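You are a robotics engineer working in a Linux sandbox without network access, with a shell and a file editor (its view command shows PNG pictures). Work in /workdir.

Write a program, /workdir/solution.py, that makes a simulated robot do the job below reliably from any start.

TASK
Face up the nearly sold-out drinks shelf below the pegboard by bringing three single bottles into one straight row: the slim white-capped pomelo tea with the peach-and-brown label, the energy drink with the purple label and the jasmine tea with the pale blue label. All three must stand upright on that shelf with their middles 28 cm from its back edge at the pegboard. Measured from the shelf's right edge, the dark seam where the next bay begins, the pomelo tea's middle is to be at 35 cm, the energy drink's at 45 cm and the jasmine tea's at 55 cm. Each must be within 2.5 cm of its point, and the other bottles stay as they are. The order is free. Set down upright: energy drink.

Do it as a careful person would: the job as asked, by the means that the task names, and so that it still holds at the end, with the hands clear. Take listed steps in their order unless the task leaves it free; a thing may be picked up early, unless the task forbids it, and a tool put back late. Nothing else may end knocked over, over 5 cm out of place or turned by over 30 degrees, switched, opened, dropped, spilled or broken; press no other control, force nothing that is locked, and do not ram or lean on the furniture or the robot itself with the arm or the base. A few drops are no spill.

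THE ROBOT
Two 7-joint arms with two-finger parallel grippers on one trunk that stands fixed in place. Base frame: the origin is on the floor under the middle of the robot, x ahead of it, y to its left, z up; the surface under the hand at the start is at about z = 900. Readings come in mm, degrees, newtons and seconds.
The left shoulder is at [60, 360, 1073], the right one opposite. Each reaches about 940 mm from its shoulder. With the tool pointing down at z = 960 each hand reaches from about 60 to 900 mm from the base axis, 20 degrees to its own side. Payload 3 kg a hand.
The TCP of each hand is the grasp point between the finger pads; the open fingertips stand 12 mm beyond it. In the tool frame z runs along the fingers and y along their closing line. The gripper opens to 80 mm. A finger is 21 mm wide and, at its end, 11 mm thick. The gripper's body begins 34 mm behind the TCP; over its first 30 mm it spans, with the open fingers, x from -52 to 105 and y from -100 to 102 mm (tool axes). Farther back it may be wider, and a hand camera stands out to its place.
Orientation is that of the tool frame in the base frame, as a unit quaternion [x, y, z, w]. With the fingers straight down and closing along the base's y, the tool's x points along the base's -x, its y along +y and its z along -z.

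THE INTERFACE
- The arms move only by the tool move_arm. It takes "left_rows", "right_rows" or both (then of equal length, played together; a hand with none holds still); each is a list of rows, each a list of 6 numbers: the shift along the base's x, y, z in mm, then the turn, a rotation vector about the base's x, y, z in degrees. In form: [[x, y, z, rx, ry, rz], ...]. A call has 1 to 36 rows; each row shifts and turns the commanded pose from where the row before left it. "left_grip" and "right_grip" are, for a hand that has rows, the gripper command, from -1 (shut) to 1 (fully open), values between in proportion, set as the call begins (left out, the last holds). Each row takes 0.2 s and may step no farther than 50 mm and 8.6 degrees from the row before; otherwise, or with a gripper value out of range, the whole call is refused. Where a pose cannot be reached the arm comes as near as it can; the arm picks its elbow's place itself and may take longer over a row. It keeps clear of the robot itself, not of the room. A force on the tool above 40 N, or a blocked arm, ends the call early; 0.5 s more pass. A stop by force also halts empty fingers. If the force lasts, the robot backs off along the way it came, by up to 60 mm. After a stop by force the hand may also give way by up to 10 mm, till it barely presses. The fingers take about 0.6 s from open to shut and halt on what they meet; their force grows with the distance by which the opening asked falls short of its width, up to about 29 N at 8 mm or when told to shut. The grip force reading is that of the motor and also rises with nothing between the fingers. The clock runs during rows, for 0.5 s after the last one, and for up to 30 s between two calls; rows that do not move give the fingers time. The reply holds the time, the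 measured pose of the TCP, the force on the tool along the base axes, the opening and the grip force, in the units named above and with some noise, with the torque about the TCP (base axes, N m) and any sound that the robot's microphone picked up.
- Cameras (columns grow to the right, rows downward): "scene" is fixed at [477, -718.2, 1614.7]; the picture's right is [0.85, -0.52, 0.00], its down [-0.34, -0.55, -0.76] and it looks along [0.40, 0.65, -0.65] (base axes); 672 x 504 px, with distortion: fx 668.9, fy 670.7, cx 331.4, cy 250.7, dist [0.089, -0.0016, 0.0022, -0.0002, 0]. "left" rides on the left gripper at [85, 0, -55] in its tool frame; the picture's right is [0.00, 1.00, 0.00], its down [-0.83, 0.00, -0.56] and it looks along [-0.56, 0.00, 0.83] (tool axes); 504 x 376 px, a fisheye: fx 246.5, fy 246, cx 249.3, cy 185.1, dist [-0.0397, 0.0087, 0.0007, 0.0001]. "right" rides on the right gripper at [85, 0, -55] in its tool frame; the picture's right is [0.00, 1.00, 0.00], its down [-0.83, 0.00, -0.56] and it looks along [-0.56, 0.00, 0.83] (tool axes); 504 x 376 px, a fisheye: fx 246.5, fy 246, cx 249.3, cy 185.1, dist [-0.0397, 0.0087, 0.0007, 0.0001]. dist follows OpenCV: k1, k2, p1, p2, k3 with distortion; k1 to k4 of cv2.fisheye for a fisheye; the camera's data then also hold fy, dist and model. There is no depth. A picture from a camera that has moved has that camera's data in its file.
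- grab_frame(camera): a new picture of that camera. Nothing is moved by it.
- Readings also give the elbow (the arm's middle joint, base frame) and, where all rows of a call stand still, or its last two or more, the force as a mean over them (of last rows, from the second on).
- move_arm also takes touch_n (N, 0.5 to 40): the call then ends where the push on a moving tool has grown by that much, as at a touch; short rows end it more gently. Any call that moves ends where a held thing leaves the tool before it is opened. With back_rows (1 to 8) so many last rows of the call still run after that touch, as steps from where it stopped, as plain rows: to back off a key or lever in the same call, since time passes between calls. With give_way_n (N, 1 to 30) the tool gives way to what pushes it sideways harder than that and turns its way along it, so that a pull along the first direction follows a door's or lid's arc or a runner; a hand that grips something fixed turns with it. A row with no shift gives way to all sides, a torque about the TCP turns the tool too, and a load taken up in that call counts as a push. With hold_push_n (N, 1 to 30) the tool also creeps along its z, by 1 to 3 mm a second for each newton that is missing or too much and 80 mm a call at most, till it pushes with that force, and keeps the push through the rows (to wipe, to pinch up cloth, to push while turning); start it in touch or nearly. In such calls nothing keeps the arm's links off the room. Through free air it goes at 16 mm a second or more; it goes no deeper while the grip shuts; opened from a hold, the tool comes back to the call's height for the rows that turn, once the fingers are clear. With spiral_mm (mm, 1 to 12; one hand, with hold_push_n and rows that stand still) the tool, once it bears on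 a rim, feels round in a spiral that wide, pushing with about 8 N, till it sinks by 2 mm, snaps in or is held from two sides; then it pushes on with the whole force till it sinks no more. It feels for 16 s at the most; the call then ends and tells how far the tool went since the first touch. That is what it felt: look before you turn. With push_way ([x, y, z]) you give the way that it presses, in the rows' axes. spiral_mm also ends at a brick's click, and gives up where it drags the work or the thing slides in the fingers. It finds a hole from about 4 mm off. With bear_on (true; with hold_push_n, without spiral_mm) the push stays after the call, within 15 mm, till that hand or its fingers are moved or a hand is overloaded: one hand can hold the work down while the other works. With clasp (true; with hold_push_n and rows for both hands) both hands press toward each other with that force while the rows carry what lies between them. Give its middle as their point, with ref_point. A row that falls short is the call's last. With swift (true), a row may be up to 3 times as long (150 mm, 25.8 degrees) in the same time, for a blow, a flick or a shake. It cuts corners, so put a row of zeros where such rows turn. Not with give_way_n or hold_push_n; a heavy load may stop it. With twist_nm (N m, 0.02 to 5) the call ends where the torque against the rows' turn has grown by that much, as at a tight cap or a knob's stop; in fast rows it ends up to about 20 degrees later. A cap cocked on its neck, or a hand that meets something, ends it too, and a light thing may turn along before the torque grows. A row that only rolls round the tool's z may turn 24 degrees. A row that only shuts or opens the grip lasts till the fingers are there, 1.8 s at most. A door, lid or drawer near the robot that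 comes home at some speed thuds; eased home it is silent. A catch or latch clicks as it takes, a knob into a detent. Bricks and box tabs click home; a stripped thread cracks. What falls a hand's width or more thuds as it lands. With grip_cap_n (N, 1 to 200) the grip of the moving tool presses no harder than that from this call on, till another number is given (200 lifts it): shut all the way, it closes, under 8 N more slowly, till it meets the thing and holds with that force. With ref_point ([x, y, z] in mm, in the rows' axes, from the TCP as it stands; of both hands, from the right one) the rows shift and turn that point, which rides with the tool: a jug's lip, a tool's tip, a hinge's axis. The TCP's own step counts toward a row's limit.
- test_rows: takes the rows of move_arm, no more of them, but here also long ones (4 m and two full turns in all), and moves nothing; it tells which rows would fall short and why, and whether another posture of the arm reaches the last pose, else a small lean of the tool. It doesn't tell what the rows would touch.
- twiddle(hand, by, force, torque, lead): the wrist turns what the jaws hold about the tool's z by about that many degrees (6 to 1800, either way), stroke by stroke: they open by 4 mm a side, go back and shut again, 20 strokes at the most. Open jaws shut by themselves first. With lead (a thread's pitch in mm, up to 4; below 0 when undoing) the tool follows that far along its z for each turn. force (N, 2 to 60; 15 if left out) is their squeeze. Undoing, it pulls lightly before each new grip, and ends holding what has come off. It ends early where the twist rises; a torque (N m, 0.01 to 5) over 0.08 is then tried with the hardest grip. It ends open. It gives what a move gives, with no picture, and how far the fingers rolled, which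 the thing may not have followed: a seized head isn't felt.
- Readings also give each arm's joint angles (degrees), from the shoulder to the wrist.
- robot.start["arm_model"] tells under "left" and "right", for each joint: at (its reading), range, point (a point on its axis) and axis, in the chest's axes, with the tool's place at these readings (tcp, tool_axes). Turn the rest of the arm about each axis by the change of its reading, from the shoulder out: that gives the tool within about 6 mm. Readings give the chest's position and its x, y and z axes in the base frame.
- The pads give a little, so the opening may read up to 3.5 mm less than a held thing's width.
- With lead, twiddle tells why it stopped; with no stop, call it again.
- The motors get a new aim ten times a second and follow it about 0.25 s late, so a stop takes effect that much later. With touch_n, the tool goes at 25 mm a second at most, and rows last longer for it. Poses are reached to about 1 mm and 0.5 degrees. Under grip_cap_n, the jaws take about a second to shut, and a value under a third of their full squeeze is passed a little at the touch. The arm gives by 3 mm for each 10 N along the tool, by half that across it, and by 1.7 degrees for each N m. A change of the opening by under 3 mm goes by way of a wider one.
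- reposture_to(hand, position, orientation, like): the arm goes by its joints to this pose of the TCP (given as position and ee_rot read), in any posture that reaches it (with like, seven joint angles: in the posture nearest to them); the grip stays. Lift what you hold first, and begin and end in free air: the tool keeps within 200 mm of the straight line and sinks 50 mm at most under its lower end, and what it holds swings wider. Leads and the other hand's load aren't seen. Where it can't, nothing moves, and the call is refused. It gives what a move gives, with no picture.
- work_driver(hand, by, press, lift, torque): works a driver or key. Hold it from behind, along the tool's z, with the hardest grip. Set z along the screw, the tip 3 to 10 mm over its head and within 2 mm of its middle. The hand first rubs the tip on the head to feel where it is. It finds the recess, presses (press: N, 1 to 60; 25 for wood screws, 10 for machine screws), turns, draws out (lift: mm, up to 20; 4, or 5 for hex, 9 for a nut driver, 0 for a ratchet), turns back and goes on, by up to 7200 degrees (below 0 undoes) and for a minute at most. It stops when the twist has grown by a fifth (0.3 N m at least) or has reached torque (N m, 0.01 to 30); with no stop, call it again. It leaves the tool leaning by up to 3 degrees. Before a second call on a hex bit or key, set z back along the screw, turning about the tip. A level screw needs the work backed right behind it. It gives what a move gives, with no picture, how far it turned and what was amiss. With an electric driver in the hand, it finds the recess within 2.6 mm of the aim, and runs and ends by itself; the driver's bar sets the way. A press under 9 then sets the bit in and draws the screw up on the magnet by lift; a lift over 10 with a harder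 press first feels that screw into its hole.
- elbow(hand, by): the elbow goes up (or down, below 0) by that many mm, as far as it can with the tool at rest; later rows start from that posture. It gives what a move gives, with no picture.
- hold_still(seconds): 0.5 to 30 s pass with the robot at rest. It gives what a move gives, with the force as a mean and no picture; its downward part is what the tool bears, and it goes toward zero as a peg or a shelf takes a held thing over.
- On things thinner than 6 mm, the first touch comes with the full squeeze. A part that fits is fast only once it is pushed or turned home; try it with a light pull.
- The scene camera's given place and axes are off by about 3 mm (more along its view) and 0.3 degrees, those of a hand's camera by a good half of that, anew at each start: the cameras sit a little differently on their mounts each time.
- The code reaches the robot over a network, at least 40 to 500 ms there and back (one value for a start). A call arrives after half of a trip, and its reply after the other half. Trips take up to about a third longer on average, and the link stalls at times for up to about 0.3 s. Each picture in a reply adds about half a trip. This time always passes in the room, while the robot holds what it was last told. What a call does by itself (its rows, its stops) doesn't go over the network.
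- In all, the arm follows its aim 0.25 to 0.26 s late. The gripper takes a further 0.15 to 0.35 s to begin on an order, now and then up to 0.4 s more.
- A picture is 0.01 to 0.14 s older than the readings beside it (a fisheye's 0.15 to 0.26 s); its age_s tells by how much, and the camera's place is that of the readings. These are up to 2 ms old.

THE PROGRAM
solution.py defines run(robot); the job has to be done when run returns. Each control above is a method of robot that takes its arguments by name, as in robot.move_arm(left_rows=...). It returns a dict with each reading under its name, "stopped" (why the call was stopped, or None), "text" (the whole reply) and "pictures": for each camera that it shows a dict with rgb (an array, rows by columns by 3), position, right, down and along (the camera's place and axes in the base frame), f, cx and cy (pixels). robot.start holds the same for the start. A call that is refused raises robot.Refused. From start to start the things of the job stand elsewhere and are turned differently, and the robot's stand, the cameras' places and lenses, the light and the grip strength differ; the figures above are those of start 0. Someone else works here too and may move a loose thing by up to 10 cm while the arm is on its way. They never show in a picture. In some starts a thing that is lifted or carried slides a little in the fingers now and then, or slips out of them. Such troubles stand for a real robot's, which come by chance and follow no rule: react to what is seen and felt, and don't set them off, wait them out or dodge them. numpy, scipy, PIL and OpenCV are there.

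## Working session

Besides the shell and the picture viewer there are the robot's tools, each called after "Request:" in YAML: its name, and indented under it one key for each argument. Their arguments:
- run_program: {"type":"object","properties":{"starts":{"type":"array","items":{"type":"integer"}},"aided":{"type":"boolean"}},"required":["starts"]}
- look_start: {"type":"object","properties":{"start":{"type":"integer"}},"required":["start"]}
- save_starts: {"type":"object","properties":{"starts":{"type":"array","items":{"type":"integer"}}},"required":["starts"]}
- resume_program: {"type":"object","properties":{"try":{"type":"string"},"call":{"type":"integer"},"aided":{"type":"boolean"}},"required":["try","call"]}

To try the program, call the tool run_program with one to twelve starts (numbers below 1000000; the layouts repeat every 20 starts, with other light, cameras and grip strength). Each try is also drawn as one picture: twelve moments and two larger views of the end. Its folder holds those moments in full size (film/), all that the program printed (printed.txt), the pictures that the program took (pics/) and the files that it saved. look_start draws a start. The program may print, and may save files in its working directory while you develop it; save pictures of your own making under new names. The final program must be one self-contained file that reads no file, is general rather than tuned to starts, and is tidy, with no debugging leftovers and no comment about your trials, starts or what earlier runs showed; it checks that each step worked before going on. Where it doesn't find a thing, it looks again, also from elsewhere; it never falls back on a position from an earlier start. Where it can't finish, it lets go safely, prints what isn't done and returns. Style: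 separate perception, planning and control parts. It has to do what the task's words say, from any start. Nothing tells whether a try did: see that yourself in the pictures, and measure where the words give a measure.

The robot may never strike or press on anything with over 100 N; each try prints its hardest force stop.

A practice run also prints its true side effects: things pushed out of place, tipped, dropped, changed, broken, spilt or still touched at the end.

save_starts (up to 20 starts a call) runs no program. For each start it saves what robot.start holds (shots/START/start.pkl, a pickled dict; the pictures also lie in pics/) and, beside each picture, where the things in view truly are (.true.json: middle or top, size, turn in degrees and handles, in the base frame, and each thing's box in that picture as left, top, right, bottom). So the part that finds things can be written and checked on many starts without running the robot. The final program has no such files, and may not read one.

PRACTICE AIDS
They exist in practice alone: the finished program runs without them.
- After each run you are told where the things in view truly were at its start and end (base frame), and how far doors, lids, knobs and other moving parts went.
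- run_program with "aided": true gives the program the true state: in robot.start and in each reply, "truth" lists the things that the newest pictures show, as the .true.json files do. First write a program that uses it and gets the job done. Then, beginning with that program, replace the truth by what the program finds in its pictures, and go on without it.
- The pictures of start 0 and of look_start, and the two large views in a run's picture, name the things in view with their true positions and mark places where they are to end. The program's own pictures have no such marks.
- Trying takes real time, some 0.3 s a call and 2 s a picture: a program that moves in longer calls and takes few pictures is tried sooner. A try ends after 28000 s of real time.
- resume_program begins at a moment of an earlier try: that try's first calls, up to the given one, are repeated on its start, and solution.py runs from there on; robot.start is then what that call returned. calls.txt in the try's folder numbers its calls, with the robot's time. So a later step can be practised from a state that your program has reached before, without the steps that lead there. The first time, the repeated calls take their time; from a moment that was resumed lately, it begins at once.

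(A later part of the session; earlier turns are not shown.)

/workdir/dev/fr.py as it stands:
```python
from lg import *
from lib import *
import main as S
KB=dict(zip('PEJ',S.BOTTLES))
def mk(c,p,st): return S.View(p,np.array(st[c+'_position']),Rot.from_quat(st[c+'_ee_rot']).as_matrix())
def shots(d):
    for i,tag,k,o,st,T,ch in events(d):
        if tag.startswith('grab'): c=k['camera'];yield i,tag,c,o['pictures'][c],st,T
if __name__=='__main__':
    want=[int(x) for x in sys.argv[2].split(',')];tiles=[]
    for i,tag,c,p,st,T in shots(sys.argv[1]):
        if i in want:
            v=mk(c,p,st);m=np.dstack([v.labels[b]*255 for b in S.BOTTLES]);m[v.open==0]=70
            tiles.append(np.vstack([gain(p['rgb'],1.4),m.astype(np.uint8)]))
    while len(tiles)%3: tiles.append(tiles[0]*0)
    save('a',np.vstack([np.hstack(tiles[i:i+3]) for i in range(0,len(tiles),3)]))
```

```bash
cd /workdir/dev; python3 lg.py ../runs/008_start0 | cut -c1-100; python3 ev.py '../runs/007_*' '../runs/008_*' | grep -v "^(" ; sed -n '/^# Planning/,$p' main.py | sed -n '1,30p;95,135p;185,400p'; awk 'length>104' main.py
```

```text
16 PLAN pomelo tea right pick [ 833. -345.  995.  -24.    0.] so 150 draw 0 place [-24.] {'p': (arra
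44 PLAN energy drink right pick [819. -67. 994. -18.   0.] so 150 draw 0 place [-16.] {'p': (array([
74 PLAN jasmine tea right pick [ 803.  154. 1002.   18.    0.] so 150 draw 0 place [-24.] {'p': (arr
116 PLAN jasmine tea left pick [ 663. -108. 1002.  -12.    0.] so 150 draw 0 place [8.] {'p': (array
144 PLAN energy drink right pick [ 663. -205.  994.  -18.    0.] so 150 draw 0 place [-16.] {'p': (a
174 PLAN pomelo tea right pick [ 700. -320.  995.  -24.    0.] so 150 draw 0 place [-24.] {'p': (arr
202 PLAN energy drink right pick [662.   5. 994.  -6.   0.] so 150 draw 0 place [-24.] {'p': (array(
230 PLAN jasmine tea left pick [ 661.  174. 1002.    6.    0.] so 150 draw 0 place [-16.] {'p': (arr
../runs/007_start16 14 survey J [2.4 8.7] 0.9929399259089093
../runs/007_start16 70 survey J [2.6 8.8] 0.961539300353754
# Planning
# ======================================================================================

# A pose is (x, y, z, yaw, tilt): the TCP, and where the fingers point, with the camera on top.
TRANSIT_Z = SHELF_Z + STOCK_HEIGHT + 72.0   # a hand at this height passes over the stock
TRANSIT_TILT = 15.0
LIFT = 20.0             # a bottle is carried this far above the shelf
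SHORTFALL = 7.0         # the TCP stops short of the bottle's axis, to keep the palm off it
RETREAT = 75.0          # takes the open fingers clear of a bottle
SIDINGS = (830.0, 660.0)    # from the seam to spots in line with the row where a bottle can wait
LEAST_ROOM = 3.0
LEAST_JOINT_MARGIN = 2.0

# Balls (x, y, z, radius in the tool frame) that cover the open hand, its camera and the wrist.
HAND_BALLS = np.array(
    [(0, side * y, z, radius) for side in (-1, 1) for y, z, radius in (
        (45, 6, 8), (48, -10, 9), (55, -24, 12),
        (87, -49, 15), (58, -49, 15), (29, -49, 15), (72, -70, 30), (65, -105, 35))]
    + [(0, 0, -49, 15), (85, 0, -55, 25)] + [(0, 0, -z, 50) for z in range(110, 271, 40)], float)


def tool_axes(poses):
    """The tool's x, y and z as the columns of a matrix, for each pose."""
    yaw, tilt = poses[..., 3], np.radians(poses[..., 4])
    along = at_height(heading(yaw) * np.cos(tilt)[..., None], -np.sin(tilt))
    closing = at_height(heading(yaw - 90), 0.0)
    return np.stack([np.cross(closing, along), closing, along], -1)


def facing_pose(middle, yaw, back, z, tilt=0.0):
    to_ends = np.maximum(np.minimum(along, BAY_LENGTH - 120 - along), depth - SHELF_DEPTH - 50)
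    to_arm = (cdist(balls[..., :3].reshape(-1, 3), idle_arm[:, :3]) - idle_arm[:, 3] - 15).min(1)
    return (np.min([to_stock, to_ends, to_arm.reshape(depth.shape), depth, height], 0) - radius).min(-1)


class Route(NamedTuple):
    """The poses of one transfer, in order."""
    over: np.ndarray        # above the stock, before the bottle
    front: np.ndarray       # straight below, at the height of the grip
    grip: np.ndarray
    lifted: np.ndarray
    drawn: np.ndarray       # the bottle drawn out from among its neighbours
    above: np.ndarray       # above its place in the row
    placed: np.ndarray
    clear: np.ndarray
    risen: np.ndarray


def candidate_routes(scene, bottle, goal):
    """Routes (route, pose, 5) that keep the bottle over the shelf, and what each costs."""
    pick, z = scene.sightings[bottle].xy, SHELF_Z + bottle.grip_height
    pick_yaw, place_yaw, standoff, draw = np.array(list(product(
        scene.shelf.yaw + np.arange(-66.0, 67.0, 6.0), scene.shelf.yaw + np.arange(-24.0, 25.0, 8.0),
        (150.0, 80.0), (0.0, 50.0, 100.0, 150.0)))).T
    routes = np.stack(Route(
        over=facing_pose(pick, pick_yaw, standoff, TRANSIT_Z, TRANSIT_TILT),
        front=facing_pose(pick, pick_yaw, standoff, z),
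        grip=facing_pose(pick, pick_yaw, 0.0, z),
        lifted=facing_pose(pick, pick_yaw, 0.0, z + LIFT),
        drawn=facing_pose(pick, pick_yaw, draw, z + LIFT),
        above=facing_pose(goal, place_yaw, 0.0, z + LIFT),
        placed=facing_pose(goal, place_yaw, 0.0, z),
        clear=facing_pose(goal, place_yaw, RETREAT, z),
        risen=facing_pose(goal, place_yaw, RETREAT, TRANSIT_Z, TRANSIT_TILT)), 1)
    drawn = pick - draw[:, None] * heading(pick_yaw)
    usable = (draw == 0) | (scene.shelf.from_base(drawn)[:, 0] < ROW_DEPTH + 20)
    carried = draw + np.linalg.norm(goal - drawn, axis=1)
    costs = carried / 40 + np.abs(place_yaw - pick_yaw) / 15 - standoff / 10
    return routes[usable], costs[usable]


            xy, siding = scene.sightings[other].xy, scene.shelf.to_base([ROW_DEPTH, along])
            near = np.linalg.norm([goal - xy, scene.sightings[bottle].xy - xy], axis=1).min() < 240
            if near and np.linalg.norm(xy - siding) > ALLOWED_ERROR:
                if plan := best_transfer(scene, other, siding, hands):
                    return plan
    return None


def plan_transfer(scene, hands):
    """The next transfer toward the finished row, or None if none is needed or possible."""
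    for bottle in scene.out_of_place:
        plan = best_transfer(scene, bottle, scene.shelf.goal(bottle), hands)
        if plan := plan or make_room(scene, bottle, hands):
            return plan
    return None


# ======================================================================================
# Control
# ======================================================================================

# Each hand rests above the table before the shelf, in a posture from which it can turn level.
REST = {"right": (500.0, -340.0, 1215.0, -22.0, 20.0), "left": (500.0, 320.0, 1215.0, 22.0, 20.0)}
REST_POSTURE = (0.0, -38.0, 0.0, 153.0, -95.0, 22.0, -75.0)
# Further places to look from, taken in turn until everything is found.
LOOKOUTS = (("right", (500.0, -110.0, 1215.0, 0.0, 27.0)), ("left", (500.0, 110.0, 1215.0, 0.0, 27.0)),
            ("right", (620.0, -300.0, 1200.0, -18.0, 25.0)), ("left", (620.0, 200.0, 1200.0, 10.0, 25.0)))

TOUCH = 3.5             # a change of force that counts as a contact
BORNE = 2.5             # about half the weight of a full bottle
LAST_LOOK = 65.0        # distance from the grip at which the bottle is measured last
MOVED = 15.0            # a bottle found this far from where it was calls for a new plan
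MOST_TRANSFERS = 20


class Hindered(Exception):
    """A step did not work out."""


class Hand:
    """One arm with its gripper and its camera."""

    def __init__(self, robot, side):
        self.robot, self.side, self.reading = robot, side, robot.start
        self.model = ArmModel(robot.start, side)
        self.shut = False
        self.tare = 0.0

    def _sense(self, name):
        return np.array(self.reading[f"{self.side}_{name}"], float)

    @property
    def position(self):
        return self._sense("position")

    @property
    def axes(self):
        return Rotation.from_quat(self._sense("ee_rot")).as_matrix()

    @property
    def pose(self):
        x, y, z = self.axes[:, 2]
        return np.r_[self.position, np.degrees([np.arctan2(y, x), np.arctan2(-z, np.hypot(x, y))])]

    @property
    def joints(self):
        return self._sense("joint angles")

    @property
    def gap(self):
        return float(self._sense("finger_gap"))

    def look(self):
        picture = self.robot.grab_frame(camera=self.side)["pictures"][self.side]
        return View(picture, self.position, self.axes)

    def weigh(self):
        """The weight that hangs on the hand."""
        self.reading = self.robot.hold_still(seconds=0.5)
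        return -self._sense("mean force")[2] - self.tare

    def set_fingers(self, shut):
        self.shut = shut
        self.reading = self.robot.move_arm(**{f"{self.side}_rows": [[0.0] * 6] * 6,
                                              f"{self.side}_grip": -1.0 if shut else 1.0})

    def step(self, shift, turn=(0.0, 0.0, 0.0), pace=24.0, touch=None):
        """Shifts and turns the tool with a soft start and end; gives why it stopped, or None."""
        count = min(int(max(np.linalg.norm(shift) / pace, np.linalg.norm(turn) / 4.0)) + 2, 34)
        shares = np.r_[np.diff(0.5 - 0.5 * np.cos(np.linspace(0, np.pi, count + 1))), 0.0, 0.0]
        guard = {} if touch is None else {"touch_n": touch}
        rows = np.outer(shares, np.r_[shift, turn]).tolist()
        self.reading = self.robot.move_arm(**{f"{self.side}_rows": rows}, **guard)
        return self.reading["stopped"]

    def go(self, pose, **manner):
        """Moves straight to a pose and checks that the tool got there."""
        pose = np.asarray(pose, float)
        turn = Rotation.from_matrix(tool_axes(pose) @ self.axes.T).as_rotvec(degrees=True)
        stopped = self.step(pose[:3] - self.position, turn, **manner)
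        if stopped or np.linalg.norm(pose[:3] - self.position) > 6.0:
            raise Hindered(f"the {self.side} hand did not reach its aim ({stopped or 'it fell short'})")

    def unfold(self):
        """From any place above the shelf, rises and draws back to where the wrist can swing."""
        rest = np.array(REST[self.side][:3])
        for aim in (np.r_[self.position[:2], rest[2] + 35], rest + [-50, 0, 35]):
            if stopped := self.step(aim - self.position):
                raise Hindered(f"the {self.side} hand cannot draw back ({stopped})")
        self.take_rest_posture()
        self.set_fingers(shut=False)

    def take_rest_posture(self):
        pose = np.array(REST[self.side])
        self.reading = self.robot.reposture_to(
            hand=self.side, position=pose[:3].tolist(), like=list(REST_POSTURE),
            orientation=Rotation.from_matrix(tool_axes(pose)).as_quat().tolist())
        self.go(pose)

    def rest(self):
        """Rises above the stock and returns to the rest pose."""
        if self.position[2] < TRANSIT_Z - 10:
            self.go(np.r_[self.position[:2], TRANSIT_Z, self.pose[3], TRANSIT_TILT])
        self.go(REST[self.side])
        if np.abs(self.joints - REST_POSTURE).max() > 45.0:
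            self.take_rest_posture()


def survey(hands, shelf=None, thorough=False):
    """Looks from both rests, and from lookouts till all is found (from each one if thorough)."""
    views, sightings = [hand.look() for hand in hands], {}
    for side, pose in LOOKOUTS:
        hand = next(hand for hand in hands if hand.side == side)
        hand.go(pose)
        views.append(hand.look())
        hand.rest()
        shelf = shelf or find_shelf(views)
        if shelf:
            sightings = {b: found for b in BOTTLES if (found := find_bottle(views, shelf, b))}
            if len(sightings) == len(BOTTLES) and not thorough:
                break
    if shelf is None:
        raise Hindered("the shelf's back edge and seam are not in sight")
    return Scene(shelf, sightings, Stock(views, shelf, sightings))


def check_scene(hand, scene, bottle):
    """Measures the bottle anew, and makes sure that no bottle in sight has been moved."""
    view = hand.look()
    for other, old in scene.sightings.items():
        if other is not bottle and label_scores(view, other, old.xy[None])[0] < 0.3:
            new = find_bottle([view], scene.shelf, other, old.xy)
            if new and np.linalg.norm(new.xy - old.xy) > 2 * MOVED:
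                raise Hindered(f"the {other.name} has been moved")
    new = find_bottle([view], scene.shelf, bottle, scene.sightings[bottle].xy)
    if new is None or np.linalg.norm(new.xy - scene.sightings[bottle].xy) > MOVED:
        raise Hindered("it is not where it stood")
    return new


def approach(hand, scene, bottle, route):
    """Brings the open hand close before the bottle, looking on the way; gives the grip pose."""
    _, _, z, yaw, _ = route.grip
    hand.go(route.over)
    check_scene(hand, scene, bottle)
    hand.go(route.front, touch=TOUCH)
    sighting = check_scene(hand, scene, bottle)
    hand.go(facing_pose(sighting.xy, yaw, LAST_LOOK, z), touch=TOUCH)
    hand.tare += hand.weigh()
    sighting = check_scene(hand, scene, bottle)
    grip = facing_pose(sighting.xy, yaw, 0.0, z)
    if abs((grip[:2] - hand.position[:2]) @ heading(yaw + 90)) > 3.0:
        hand.go(facing_pose(sighting.xy, yaw, LAST_LOOK, z), touch=TOUCH)
    return grip


def holds(hand, bottle):
    return hand.shut and 2 * bottle.body.half_width - 10 < hand.gap < 2 * bottle.radius + 4


def carry(hand, bottle, grip, route):
    """Takes the bottle and brings it above its place, checking that it hangs in the hand."""
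    hand.go(grip, touch=TOUCH)
    hand.set_fingers(shut=True)
    if not holds(hand, bottle):
        raise Hindered("the fingers did not close round it")
    lifted = grip + [0, 0, LIFT, 0, 0]
    legs = [(lifted, {"pace": 4.0}), (route.drawn, {"touch": TOUCH}), (route.above, {"touch": TOUCH})]
    if np.allclose(route.drawn, route.lifted):
        del legs[1]
    for pose, manner in legs:
        hand.go(pose, **manner)
        if not holds(hand, bottle) or hand.weigh() < BORNE:
            raise Hindered("it has slipped")


def let_go(hand, bottle):
    """Lowers a held bottle until the shelf bears it, then opens the fingers and draws back."""
    if holds(hand, bottle) and hand.weigh() > BORNE:
        lowest = SHELF_Z + bottle.grip_height - 6.0
        hand.step([0, 0, lowest - hand.position[2]], pace=2.0, touch=3.0)
        for _ in range(5):
            if hand.weigh() < BORNE:
                break
            hand.step([0, 0, -0.6])
    hand.set_fingers(shut=False)
    if hand.gap < 77.0:
        hand.set_fingers(shut=False)
    hand.step(-RETREAT * hand.axes[:, 2], pace=10.0)


def transfer(hand, scene, bottle, route):
    """Brings one bottle to its place. Whatever happens, it ends on the shelf and the hand at rest."""
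    try:
        grip = approach(hand, scene, bottle, route)
        try:
    profile = view.read(view.labels[bottle], outline[..., None, :] + steps[:, None] * normal[..., None, :])
            slopes = [((label_outline(view, bottle, state + n) - outline) * normal).sum(-1) for n in nudges]
            ("right", (620.0, -300.0, 1200.0, -18.0, 25.0)), ("left", (620.0, 200.0, 1200.0, 10.0, 25.0)))
```

View /workdir/runs/008_start0/film.png

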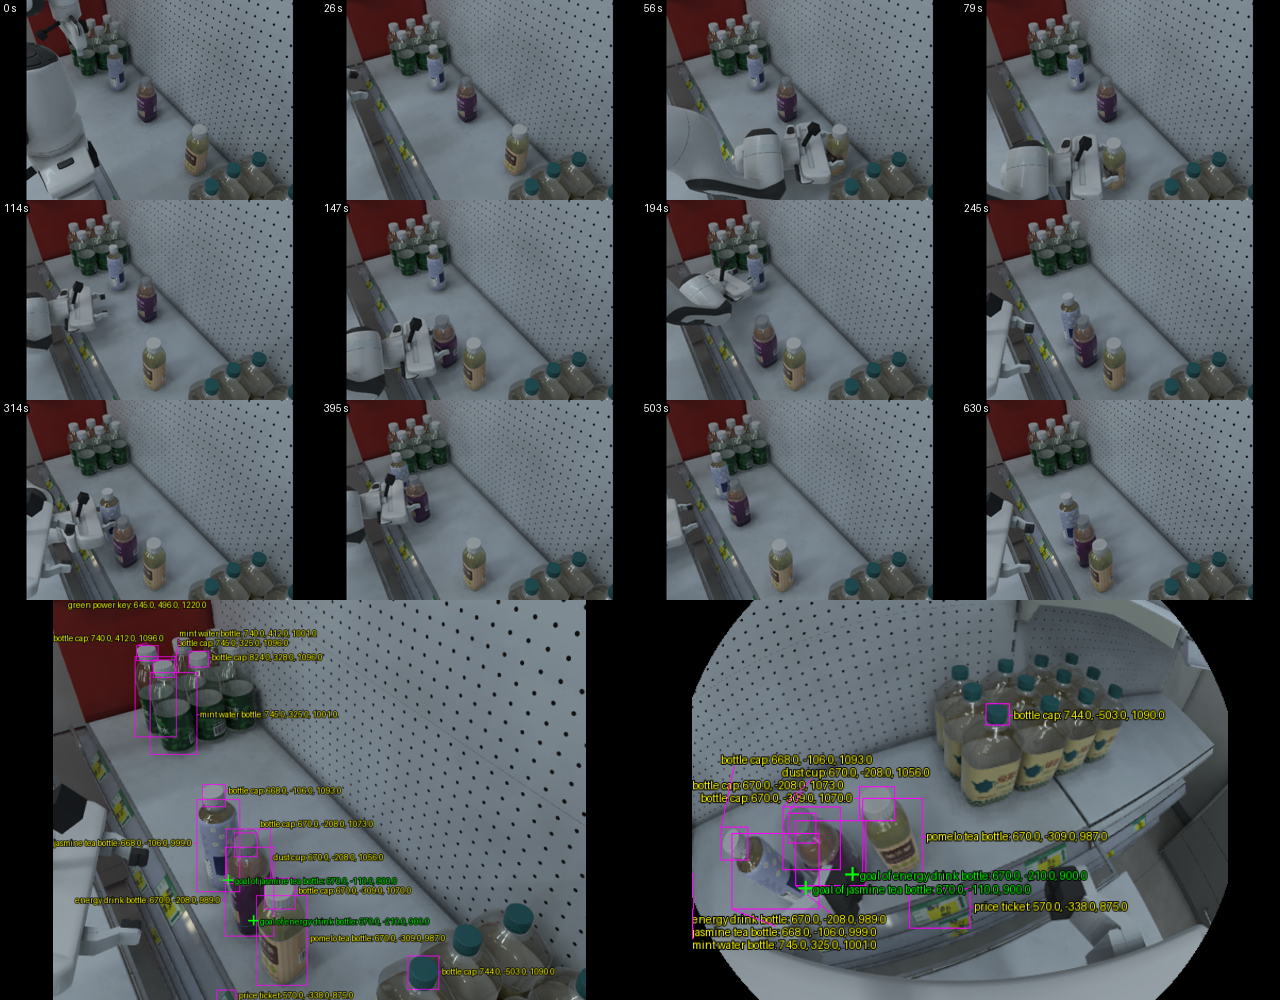

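```bash
cd /workdir/dev; wc -l main.py; sed -n 1,430p main.py
```

```text
865 main.py
"""Face up a drinks shelf: bring three bottles into one row near its front.

The hand cameras measure the shelf, the three bottles and whatever else stands there.
Each bottle is taken round its body by a level hand, carried just above the shelf, set
down by touch and looked at again. Lengths are in mm, angles in degrees, forces in N.
"""
import warnings
from dataclasses import dataclass, replace
from functools import partial
from itertools import product
from typing import Callable, NamedTuple

import cv2
import numpy as np
from scipy import ndimage
from scipy.spatial.distance import cdist
from scipy.spatial.transform import Rotation

# ======================================================================================
# The job
# ======================================================================================

SHELF_Z = 900.0         # height of the shelf in the base frame
SHELF_DEPTH = 355.0     # from the pegboard to the front edge
BAY_LENGTH = 1200.0     # from the seam to the left end
STOCK_HEIGHT = 208.0    # nothing on the shelf is taller
ROW_DEPTH = 280.0       # from the pegboard to the middles of the row
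ALLOWED_ERROR = 25.0    # what the task allows
GOOD_ERROR = 15.0       # a bottle that is farther off than this is placed again


def ramp(value, zero, one):
    """Rises smoothly from 0 at `zero` to 1 at `one`."""
    return np.clip((value - zero) / (one - zero), 0.0, 1.0)


# How much a pixel looks like a label, from its white-balanced log(R/G) and log(B/G).
def peach_and_brown(red, blue):
    return (ramp(red, 0.07, 0.16) * ramp(red, 0.7, 0.55) * ramp(blue, -0.06, -0.15)
            * ramp(red + 0.4 * blue, 0.0, 0.07))


def purple(red, blue):
    return ramp(red, 0.02, 0.14) * ramp(blue, 0.02, 0.14)


def pale_blue(red, blue):
    return ramp(blue, 0.03, 0.10) * ramp(red, 0.08, 0.03) * ramp(red, -0.3, -0.2)


@dataclass(frozen=True)
class Section:
    """A level cut through a bottle: a circle (power 2) or a rounded square (more)."""
    height: float
    half_width: float
    power: float

    def points(self, middle, turn, bearings):
        """Where the surface lies at these bearings from the axis."""
        local, world = np.radians(bearings - turn), np.radians(bearings)
        norm = np.abs(np.cos(local)) ** self.power + np.abs(np.sin(local)) ** self.power
        radius = self.half_width / norm ** (1 / self.power)
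        return np.stack([middle[0] + radius * np.cos(world), middle[1] + radius * np.sin(world),
                         np.full_like(radius, SHELF_Z + self.height)], -1)


@dataclass(frozen=True)
class Bottle:
    name: str
    slot: float             # from the seam to its place in the row
    label: Callable
    foot: Section           # lower end of the label
    body: Section           # the straight part, up to this height
    rim: Section            # upper end of the label
    grip_height: float      # above the centre of mass, below any loose cup

    @property
    def radius(self):
        """To the corners of the body."""
        return self.body.half_width * 2 ** (0.5 - 1 / self.body.power)


# In the order of the work: each bottle reaches its place past no other.
BOTTLES = (
    Bottle("pomelo tea", 350.0, peach_and_brown,
           Section(10, 29.0, 3.1), Section(100, 30.0, 2.7), Section(109, 29.4, 2.9), 95.0),
    Bottle("energy drink", 450.0, purple,
           Section(4.5, 28.6, 3.7), Section(90, 30.0, 4.3), Section(120.5, 30.8, 2.0), 94.0),
    Bottle("jasmine tea", 550.0, pale_blue,
           Section(5, 29.8, 2.0), Section(145, 30.8, 2.0), Section(158, 26.8, 2.0), 102.0),
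)


def heading(yaw):
    """The level unit vector for each yaw."""
    yaw = np.radians(yaw)
    return np.stack([np.cos(yaw), np.sin(yaw)], -1)


def at_height(xy, z):
    return np.concatenate([xy, np.broadcast_to(z, xy.shape[:-1])[..., None]], -1)


def mesh(first, second):
    return np.stack(np.meshgrid(first, second, indexing="ij"), -1)


# ======================================================================================
# Perception
# ======================================================================================

# Boxes in the tool frame (x, y, z ranges) that hide the room from the hand's own camera.
OWN_HAND = (((-11, 11), (38, 54), (-14, 12)), ((-11, 11), (-54, -38), (-14, 12)),
            ((-13, 13), (40, 68), (-40, -10)), ((-13, 13), (-68, -40), (-40, -10)),
            ((-30, 22), (-110, 110), (-60, -33)))


class View:
    """One picture of a hand's fisheye camera, white-balanced on the grey furniture."""

    LENS_LIMIT = 1.0    # radians from the optical axis

    def __init__(self, picture, tcp, tool):
        self.position = np.asarray(picture["position"], float)
        self.axes = np.array([picture[key] for key in ("right", "down", "along")], float)
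        self.focal = np.array([picture["f"], picture["fy"]])
        self.centre = np.array([picture["cx"], picture["cy"]])
        self.dist = np.asarray(picture["dist"], float)
        rgb = cv2.GaussianBlur(picture["rgb"].astype(np.float32), (0, 0), 0.7)
        self.open = self._open_pixels(rgb.shape[:2], tcp, tool)
        logs = np.log(rgb / self._white(rgb) + 0.04)
        self.red = logs[..., 0] - logs[..., 1]
        self.blue = logs[..., 2] - logs[..., 1]
        self.light = logs.mean(-1)
        # The left wall casts some red on the shelf, so more red than blue passes as grey.
        self.grey = (self.red > -0.07) & (self.red < 0.13) & (np.abs(self.blue) < 0.07)
        self.labels = {b: b.label(self.red, self.blue).astype(np.float32) for b in BOTTLES}

    def _open_pixels(self, shape, tcp, tool):
        """Pixels inside the lens circle that the gripper does not cover."""
        mask = np.zeros(shape, np.uint8)
        radius = self.focal[0] * self._distort(self.LENS_LIMIT)
        cv2.circle(mask, tuple(int(c) for c in self.centre), int(radius), 1, -1)
        for xs, (y0, y1), zs in OWN_HAND:
            cuts = np.linspace(y0, y1, int(y1 - y0) // 15 + 1)
            for ys in zip(cuts, cuts[1:]):
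                corners = np.array(list(product(xs, ys, zs))) @ tool.T + tcp
                hull = cv2.convexHull(np.rint(self.project(corners)).astype(np.int32))
                cv2.fillConvexPoly(mask, hull, 0)
        return mask.astype(np.float32)

    def _white(self, rgb):
        pixels = rgb[(self.open > 0) & (rgb.min(-1) > 25)]
        tint = np.log(pixels[:, ::2] / pixels[:, 1:2])
        off_grey = np.linalg.norm(tint - np.median(tint, 0), axis=1)
        return np.median(pixels[off_grey <= max(0.06, np.percentile(off_grey, 20))], 0)

    def _distort(self, angle):
        return angle * (1 + sum(k * angle ** (2 * i + 2) for i, k in enumerate(self.dist[:4])))

    def project(self, points):
        local = (points - self.position) @ self.axes.T
        across = np.hypot(local[..., 0], local[..., 1]) + 1e-9
        angle = np.minimum(np.arctan2(across, local[..., 2]), 1.6)
        return local[..., :2] * (self._distort(angle) / across)[..., None] * self.focal + self.centre

    def read(self, image, pixels):
        """The image's values at these pixels; NaN where the room is not in sight."""
        where = np.moveaxis(pixels[..., ::-1], -1, 0)
        values = ndimage.map_coordinates(np.asarray(image, np.float32), where, order=1)
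        return np.where(ndimage.map_coordinates(self.open, where, order=0) > 0, values, np.nan)

    def sample(self, image, points):
        return self.read(image, self.project(points))


def quietly(statistic, values, axis):
    """A NaN-skipping statistic that gives NaN for an empty slice without a warning."""
    with warnings.catch_warnings():
        warnings.simplefilter("ignore", RuntimeWarning)
        return statistic(values, axis=axis)


@dataclass(frozen=True)
class Shelf:
    """Shelf coordinates: `depth` from the pegboard, `along` leftward from the seam."""
    corner: np.ndarray
    yaw: float              # of the direction toward the pegboard

    @property
    def axes(self):
        return heading(np.array([self.yaw + 180, self.yaw + 90]))

    def to_base(self, depth_along):
        return self.corner + np.asarray(depth_along) @ self.axes

    def from_base(self, xy):
        return (xy - self.corner) @ self.axes.T

    def goal(self, bottle):
        return self.to_base([ROW_DEPTH, bottle.slot])


def shelf_brightness(views, xy, reach):
    """Brightness of the grey surface at shelf height, from the views within reach of it."""
    layers = []
    for view in views:
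        pixels = view.project(at_height(xy, SHELF_Z))
        usable = view.read(view.grey, pixels) > 0.5
        usable &= np.linalg.norm(xy - view.position[:2], axis=-1) < reach
        layers.append(np.where(usable, view.read(view.light, pixels), np.nan))
    return quietly(np.nanmean, layers, 0)


def line_profile(brightness, least):
    """The median of each row that has at least so many readings."""
    enough = np.isfinite(brightness).sum(1) >= least
    return np.where(enough, quietly(np.nanmedian, brightness, 1), np.nan)


def find_back_edge(views):
    """The farthest dark line across the shelf's plane, as (x at y = 0, yaw), or None."""
    step = 2.0
    xs, ys = np.arange(500.0, 1400.0, step), np.arange(-700.0, 700.0, 7.0)
    yaws = np.arange(-15.0, 15.1, 0.25)
    brightness = shelf_brightness(views, mesh(xs, ys), 750.0)
    dark = np.zeros((len(yaws), len(xs)))
    for i, yaw in enumerate(yaws):
        shift = np.rint(-ys * np.tan(np.radians(yaw)) / step).astype(int)
        rows = np.clip(np.arange(len(xs))[:, None] + shift, 0, len(xs) - 1)
        profile = line_profile(np.take_along_axis(brightness, rows, 0), 40)
        profile = np.convolve(profile, np.ones(3) / 3, "same")
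        in_front = np.minimum(np.roll(profile, 14), np.roll(profile, 40))
        behind = np.fmax(np.roll(profile, -10), np.roll(profile, -18))
        dark[i] = np.nan_to_num(in_front - profile) * (behind > profile + 0.05)
    lines = xs[dark.max(0) > 0.2]
    if not len(lines):
        return None
    i, j = np.unravel_index(np.argmax(dark * (xs > lines[-1] - 100)), dark.shape)
    return xs[j], yaws[i]


def find_shelf(views):
    """The corner where the seam meets the pegboard, and the shelf's yaw; None if unseen."""
    edge = find_back_edge(views)
    if edge is None:
        return None
    frame = Shelf(np.array([edge[0], 0.0]), edge[1])
    along = np.arange(-1100.0, 0.0, 1.0)
    strip = mesh(np.arange(SHELF_DEPTH - 95, SHELF_DEPTH - 15, 2.0), along)
    profile = line_profile(shelf_brightness(views, frame.to_base(strip), 500.0).T, 15)
    beside = np.min([np.roll(profile, k) for k in (-30, -14, 14, 30)], 0)
    dark = np.nan_to_num(beside - profile) * (beside > -0.4)
    if dark.max() < 0.2:
        return None
    return Shelf(frame.to_base([0.0, along[np.argmax(dark)]]), frame.yaw)


@dataclass(frozen=True)
class Sighting:
    """A bottle seen standing upright."""
    xy: np.ndarray
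    turn: float             # of its faces, modulo 90
    evidence: float         # how many points of its outline the pictures bear out
    support: float          # their share of the points in sight


def label_scores(view, bottle, places):
    """How well the view shows the label, and only the label, of a bottle at each place."""
    low, high, radius = bottle.foot.height, bottle.rim.height, bottle.body.half_width
    toward = view.position[:2] - places[:, None]
    toward /= np.linalg.norm(toward, axis=-1, keepdims=True) + 1e-9

    def share(image, probes):
        """Probes are given from the axis: toward the camera, across, and up."""
        reach, side, height = np.array(probes).T
        xy = places[:, None] + reach[:, None] * toward + side[:, None] * toward[..., ::-1] * [-1, 1]
        return np.nan_to_num(view.sample(image, at_height(xy, SHELF_Z + height))).mean(1)

    on = [(radius * np.cos(a), radius * np.sin(a), z) for a in (-0.9, -0.4, 0.0, 0.4, 0.9)
          for z in np.linspace(low + 8, high - 8, 6)]
    beside = [(0.0, side * (radius + 10), z) for side in (-1, 1) for z in (0.3 * high, 0.7 * high)]
    above = [(radius - 4, side, high + 14) for side in (-12, 0, 12)]
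    before = [(radius + 14, side, 0.0) for side in (-12, 0, 12)]
    label = view.labels[bottle]
    # A patch of colour with another label right below it is the drink in that other bottle.
    others = np.max([image for b, image in view.labels.items() if b is not bottle], 0)
    return share(label, on) - share(label, beside + above + before) - share(others, before)


def label_outline(view, bottle, state):
    """Pixels on the label's outline (left, top, right, bottom) for state = (x, y, turn)."""
    middle, turn = state[:2], state[2]
    toward = view.position[:2] - middle
    facing = np.degrees(np.arctan2(toward[1], toward[0]))
    ring = bottle.body.points(middle, turn, facing + np.arange(-130.0, 130.0, 2.0))[:, :2]
    rays = ring - view.position[:2]
    bearing = (rays @ [toward[1], -toward[0]]) / (rays @ -toward)
    heights = SHELF_Z + np.linspace(bottle.foot.height + 16, bottle.body.height, 12)
    left, right = (np.tile(ring[pick(bearing)], (12, 1)) for pick in (np.argmax, np.argmin))
    arc = facing + np.linspace(-50.0, 50.0, 12)
    return view.project(np.stack([at_height(left, heights), bottle.rim.points(middle, turn, arc),
                                  at_height(right, heights[::-1]),
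                                  bottle.foot.points(middle, turn, arc[::-1])]))


def edge_offsets(view, bottle, outline, search):
    """Outward normals of the outline, how far along each the label ends, and how clearly."""
    tangent = np.gradient(outline, axis=1)
    normal = tangent[..., ::-1] * [1, -1] / np.linalg.norm(tangent, axis=-1, keepdims=True)
    normal *= np.sign(((outline - outline.mean((0, 1))) * normal).sum())
    steps = np.arange(-search - 2.5, search + 2.51, 0.5)
    profile = view.read(view.labels[bottle], outline[..., None, :] + steps[:, None] * normal[..., None, :])
    kernel = np.array([1, 1, 2, 2, 1, 0, -1, -2, -2, -1, -1]) / 7
    drop = np.lib.stride_tricks.sliding_window_view(profile, len(kernel), -1) @ kernel
    steps = steps[5:-5]
    in_sight = np.isfinite(drop[..., len(steps) // 2])
    drop = np.nan_to_num(drop)
    best = np.argmax(drop * (1 - 0.4 * np.abs(steps) / search), -1)[..., None]
    clarity = np.take_along_axis(drop, best, -1)
    weights = np.maximum(drop - 0.6 * clarity, 0) * (np.abs(steps - steps[best]) <= 2) + 1e-9
    offset = (weights * steps).sum(-1) / weights.sum(-1)
    return normal, offset, ramp(clarity[..., 0], 0.15, 0.4), in_sight


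def fit_outline(views, bottle, xy, turn):
    """Moves the bottle's outline onto the label's edges in all the views."""
    state, swell = np.array([*xy, turn]), 0.0       # blur makes a label swell by `swell` px
    nudges = np.diag([1.0, 1.0, 4.0])
    for search in (10.0, 8.0, 6.0, 4.0, 3.0, 3.0):
        rows, misses, weights, seen = [], [], [], []
        for view in views:
            outline = label_outline(view, bottle, state)
            normal, offset, clarity, in_sight = edge_offsets(view, bottle, outline, search)
            slopes = [((label_outline(view, bottle, state + n) - outline) * normal).sum(-1) for n in nudges]
            rows.append(np.stack(slopes + [np.ones_like(offset)], -1).reshape(-1, 4))
            misses.append(offset.ravel() - swell)
            weights.append(clarity.ravel())
            seen.append(in_sight.ravel())
        rows, misses, weights, seen = map(np.concatenate, (rows, misses, weights, seen))
        evidence = weights[np.abs(misses) < 2.0].sum()
        weights = weights / (1 + (3 * misses / search) ** 2)
        damping = np.diag([0.05, 0.05, 0.3, 4.0])
        change = np.linalg.solve(rows.T * weights @ rows + damping,
                                 rows.T * weights @ misses - damping[3] * swell)
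        state, swell = state + change[:3] @ nudges, swell + change[3]
    return Sighting(state[:2], state[2] % 90, evidence, evidence / max(seen.sum(), 0.6 * len(seen)))


def find_bottle(views, shelf, bottle, near=None):
    """The bottle standing upright on the shelf (within a hand of `near`), or None."""
    if near is None:
        places = shelf.to_base(mesh(np.arange(24.0, SHELF_DEPTH, 8.0), np.arange(0.0, BAY_LENGTH, 8.0)))
    else:
        places = near + mesh(*[np.arange(-128.0, 129.0, 4.0)] * 2)
    places = places.reshape(-1, 2)
    scores = np.array([label_scores(view, bottle, places) for view in views])
    total, sightings = (np.maximum(scores, 0) ** 2).sum(0), []
    for _ in range(5):
        best = np.argmax(total)
        total[np.linalg.norm(places - places[best], axis=1) < 20] = 0
        clear = [view for view, score in zip(views, scores[:, best])
                 if score > max(0.35, 0.7 * scores[:, best].max())]
        if clear:
            turns = (0.0, 30.0, 60.0) if bottle.body.power > 2 else (0.0,)
            sightings += [fit_outline(clear, bottle, places[best], turn) for turn in turns]
    return max((s for s in sightings if s.support > 0.62), key=lambda s: s.evidence, default=None)


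class Stock:
    """A map of what stands on the shelf, other than the bottles that were sighted."""

    CELL = 3.0
    ORIGIN = np.array([0.0, -150.0])    # in shelf coordinates
    SIZE = np.array([SHELF_DEPTH + 250, BAY_LENGTH + 300])

    def __init__(self, views, shelf, sightings):
        self.shelf = shelf
        cells = self.ORIGIN + mesh(*(np.arange(0.0, size, self.CELL) for size in self.SIZE))
        xy = shelf.to_base(cells)
        bare, covered = np.zeros((2, *xy.shape[:2]), bool)
        for view in views:
            plain = cv2.morphologyEx((view.grey & (view.light > -0.55)).astype(np.uint8),
                                     cv2.MORPH_OPEN, np.ones((4, 4), np.uint8))
            values = view.sample(plain, at_height(xy, SHELF_Z + 5))
            telling = np.isfinite(values)
            for bottle, sighting in sightings.items():
                telling &= ~self._behind(view, xy, sighting.xy, bottle.radius + 8)
            bare |= telling & (values > 0.5)
            covered |= telling & (values <= 0.5)
        taken = covered & ~bare & (cells[..., 0] > 20) & (cells[..., 0] < SHELF_DEPTH - 10)
        self.taken = ndimage.binary_opening(taken, np.ones((4, 4)))
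        self.room = np.full(taken.shape, 999.0)
        if self.taken.any():
            self.room = ndimage.distance_transform_edt(~self.taken) * self.CELL - self.CELL

    @staticmethod
    def _behind(view, xy, middle, radius):
        """Which spots on the shelf a bottle hides from the view."""
        ray = view.position[:2] - xy
        below_top = min(1.0, STOCK_HEIGHT / (view.position[2] - SHELF_Z))
        share = np.clip(((middle - xy) * ray).sum(-1) / ((ray * ray).sum(-1) + 1e-9), 0, below_top)
        return np.linalg.norm(xy + share[..., None] * ray - middle, axis=-1) < radius

    def distance(self, xy):
        """From each spot to the nearest stock."""
        index = np.rint((self.shelf.from_base(xy) - self.ORIGIN) / self.CELL).astype(int)
        index = np.clip(index, 0, np.array(self.room.shape) - 1)
        return self.room[index[..., 0], index[..., 1]]


@dataclass(frozen=True)
class Scene:
    """What one round of pictures tells about the shelf."""
    shelf: Shelf
    sightings: dict
    stock: Stock

    def error(self, bottle):
        """How far a sighted bottle stands from its place in the row."""
        return np.linalg.norm(self.sightings[bottle].xy - self.shelf.goal(bottle))

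    @property
    def out_of_place(self):
        return [b for b in BOTTLES if b in self.sightings and self.error(b) > GOOD_ERROR]


# ======================================================================================
# Planning
# ======================================================================================
```

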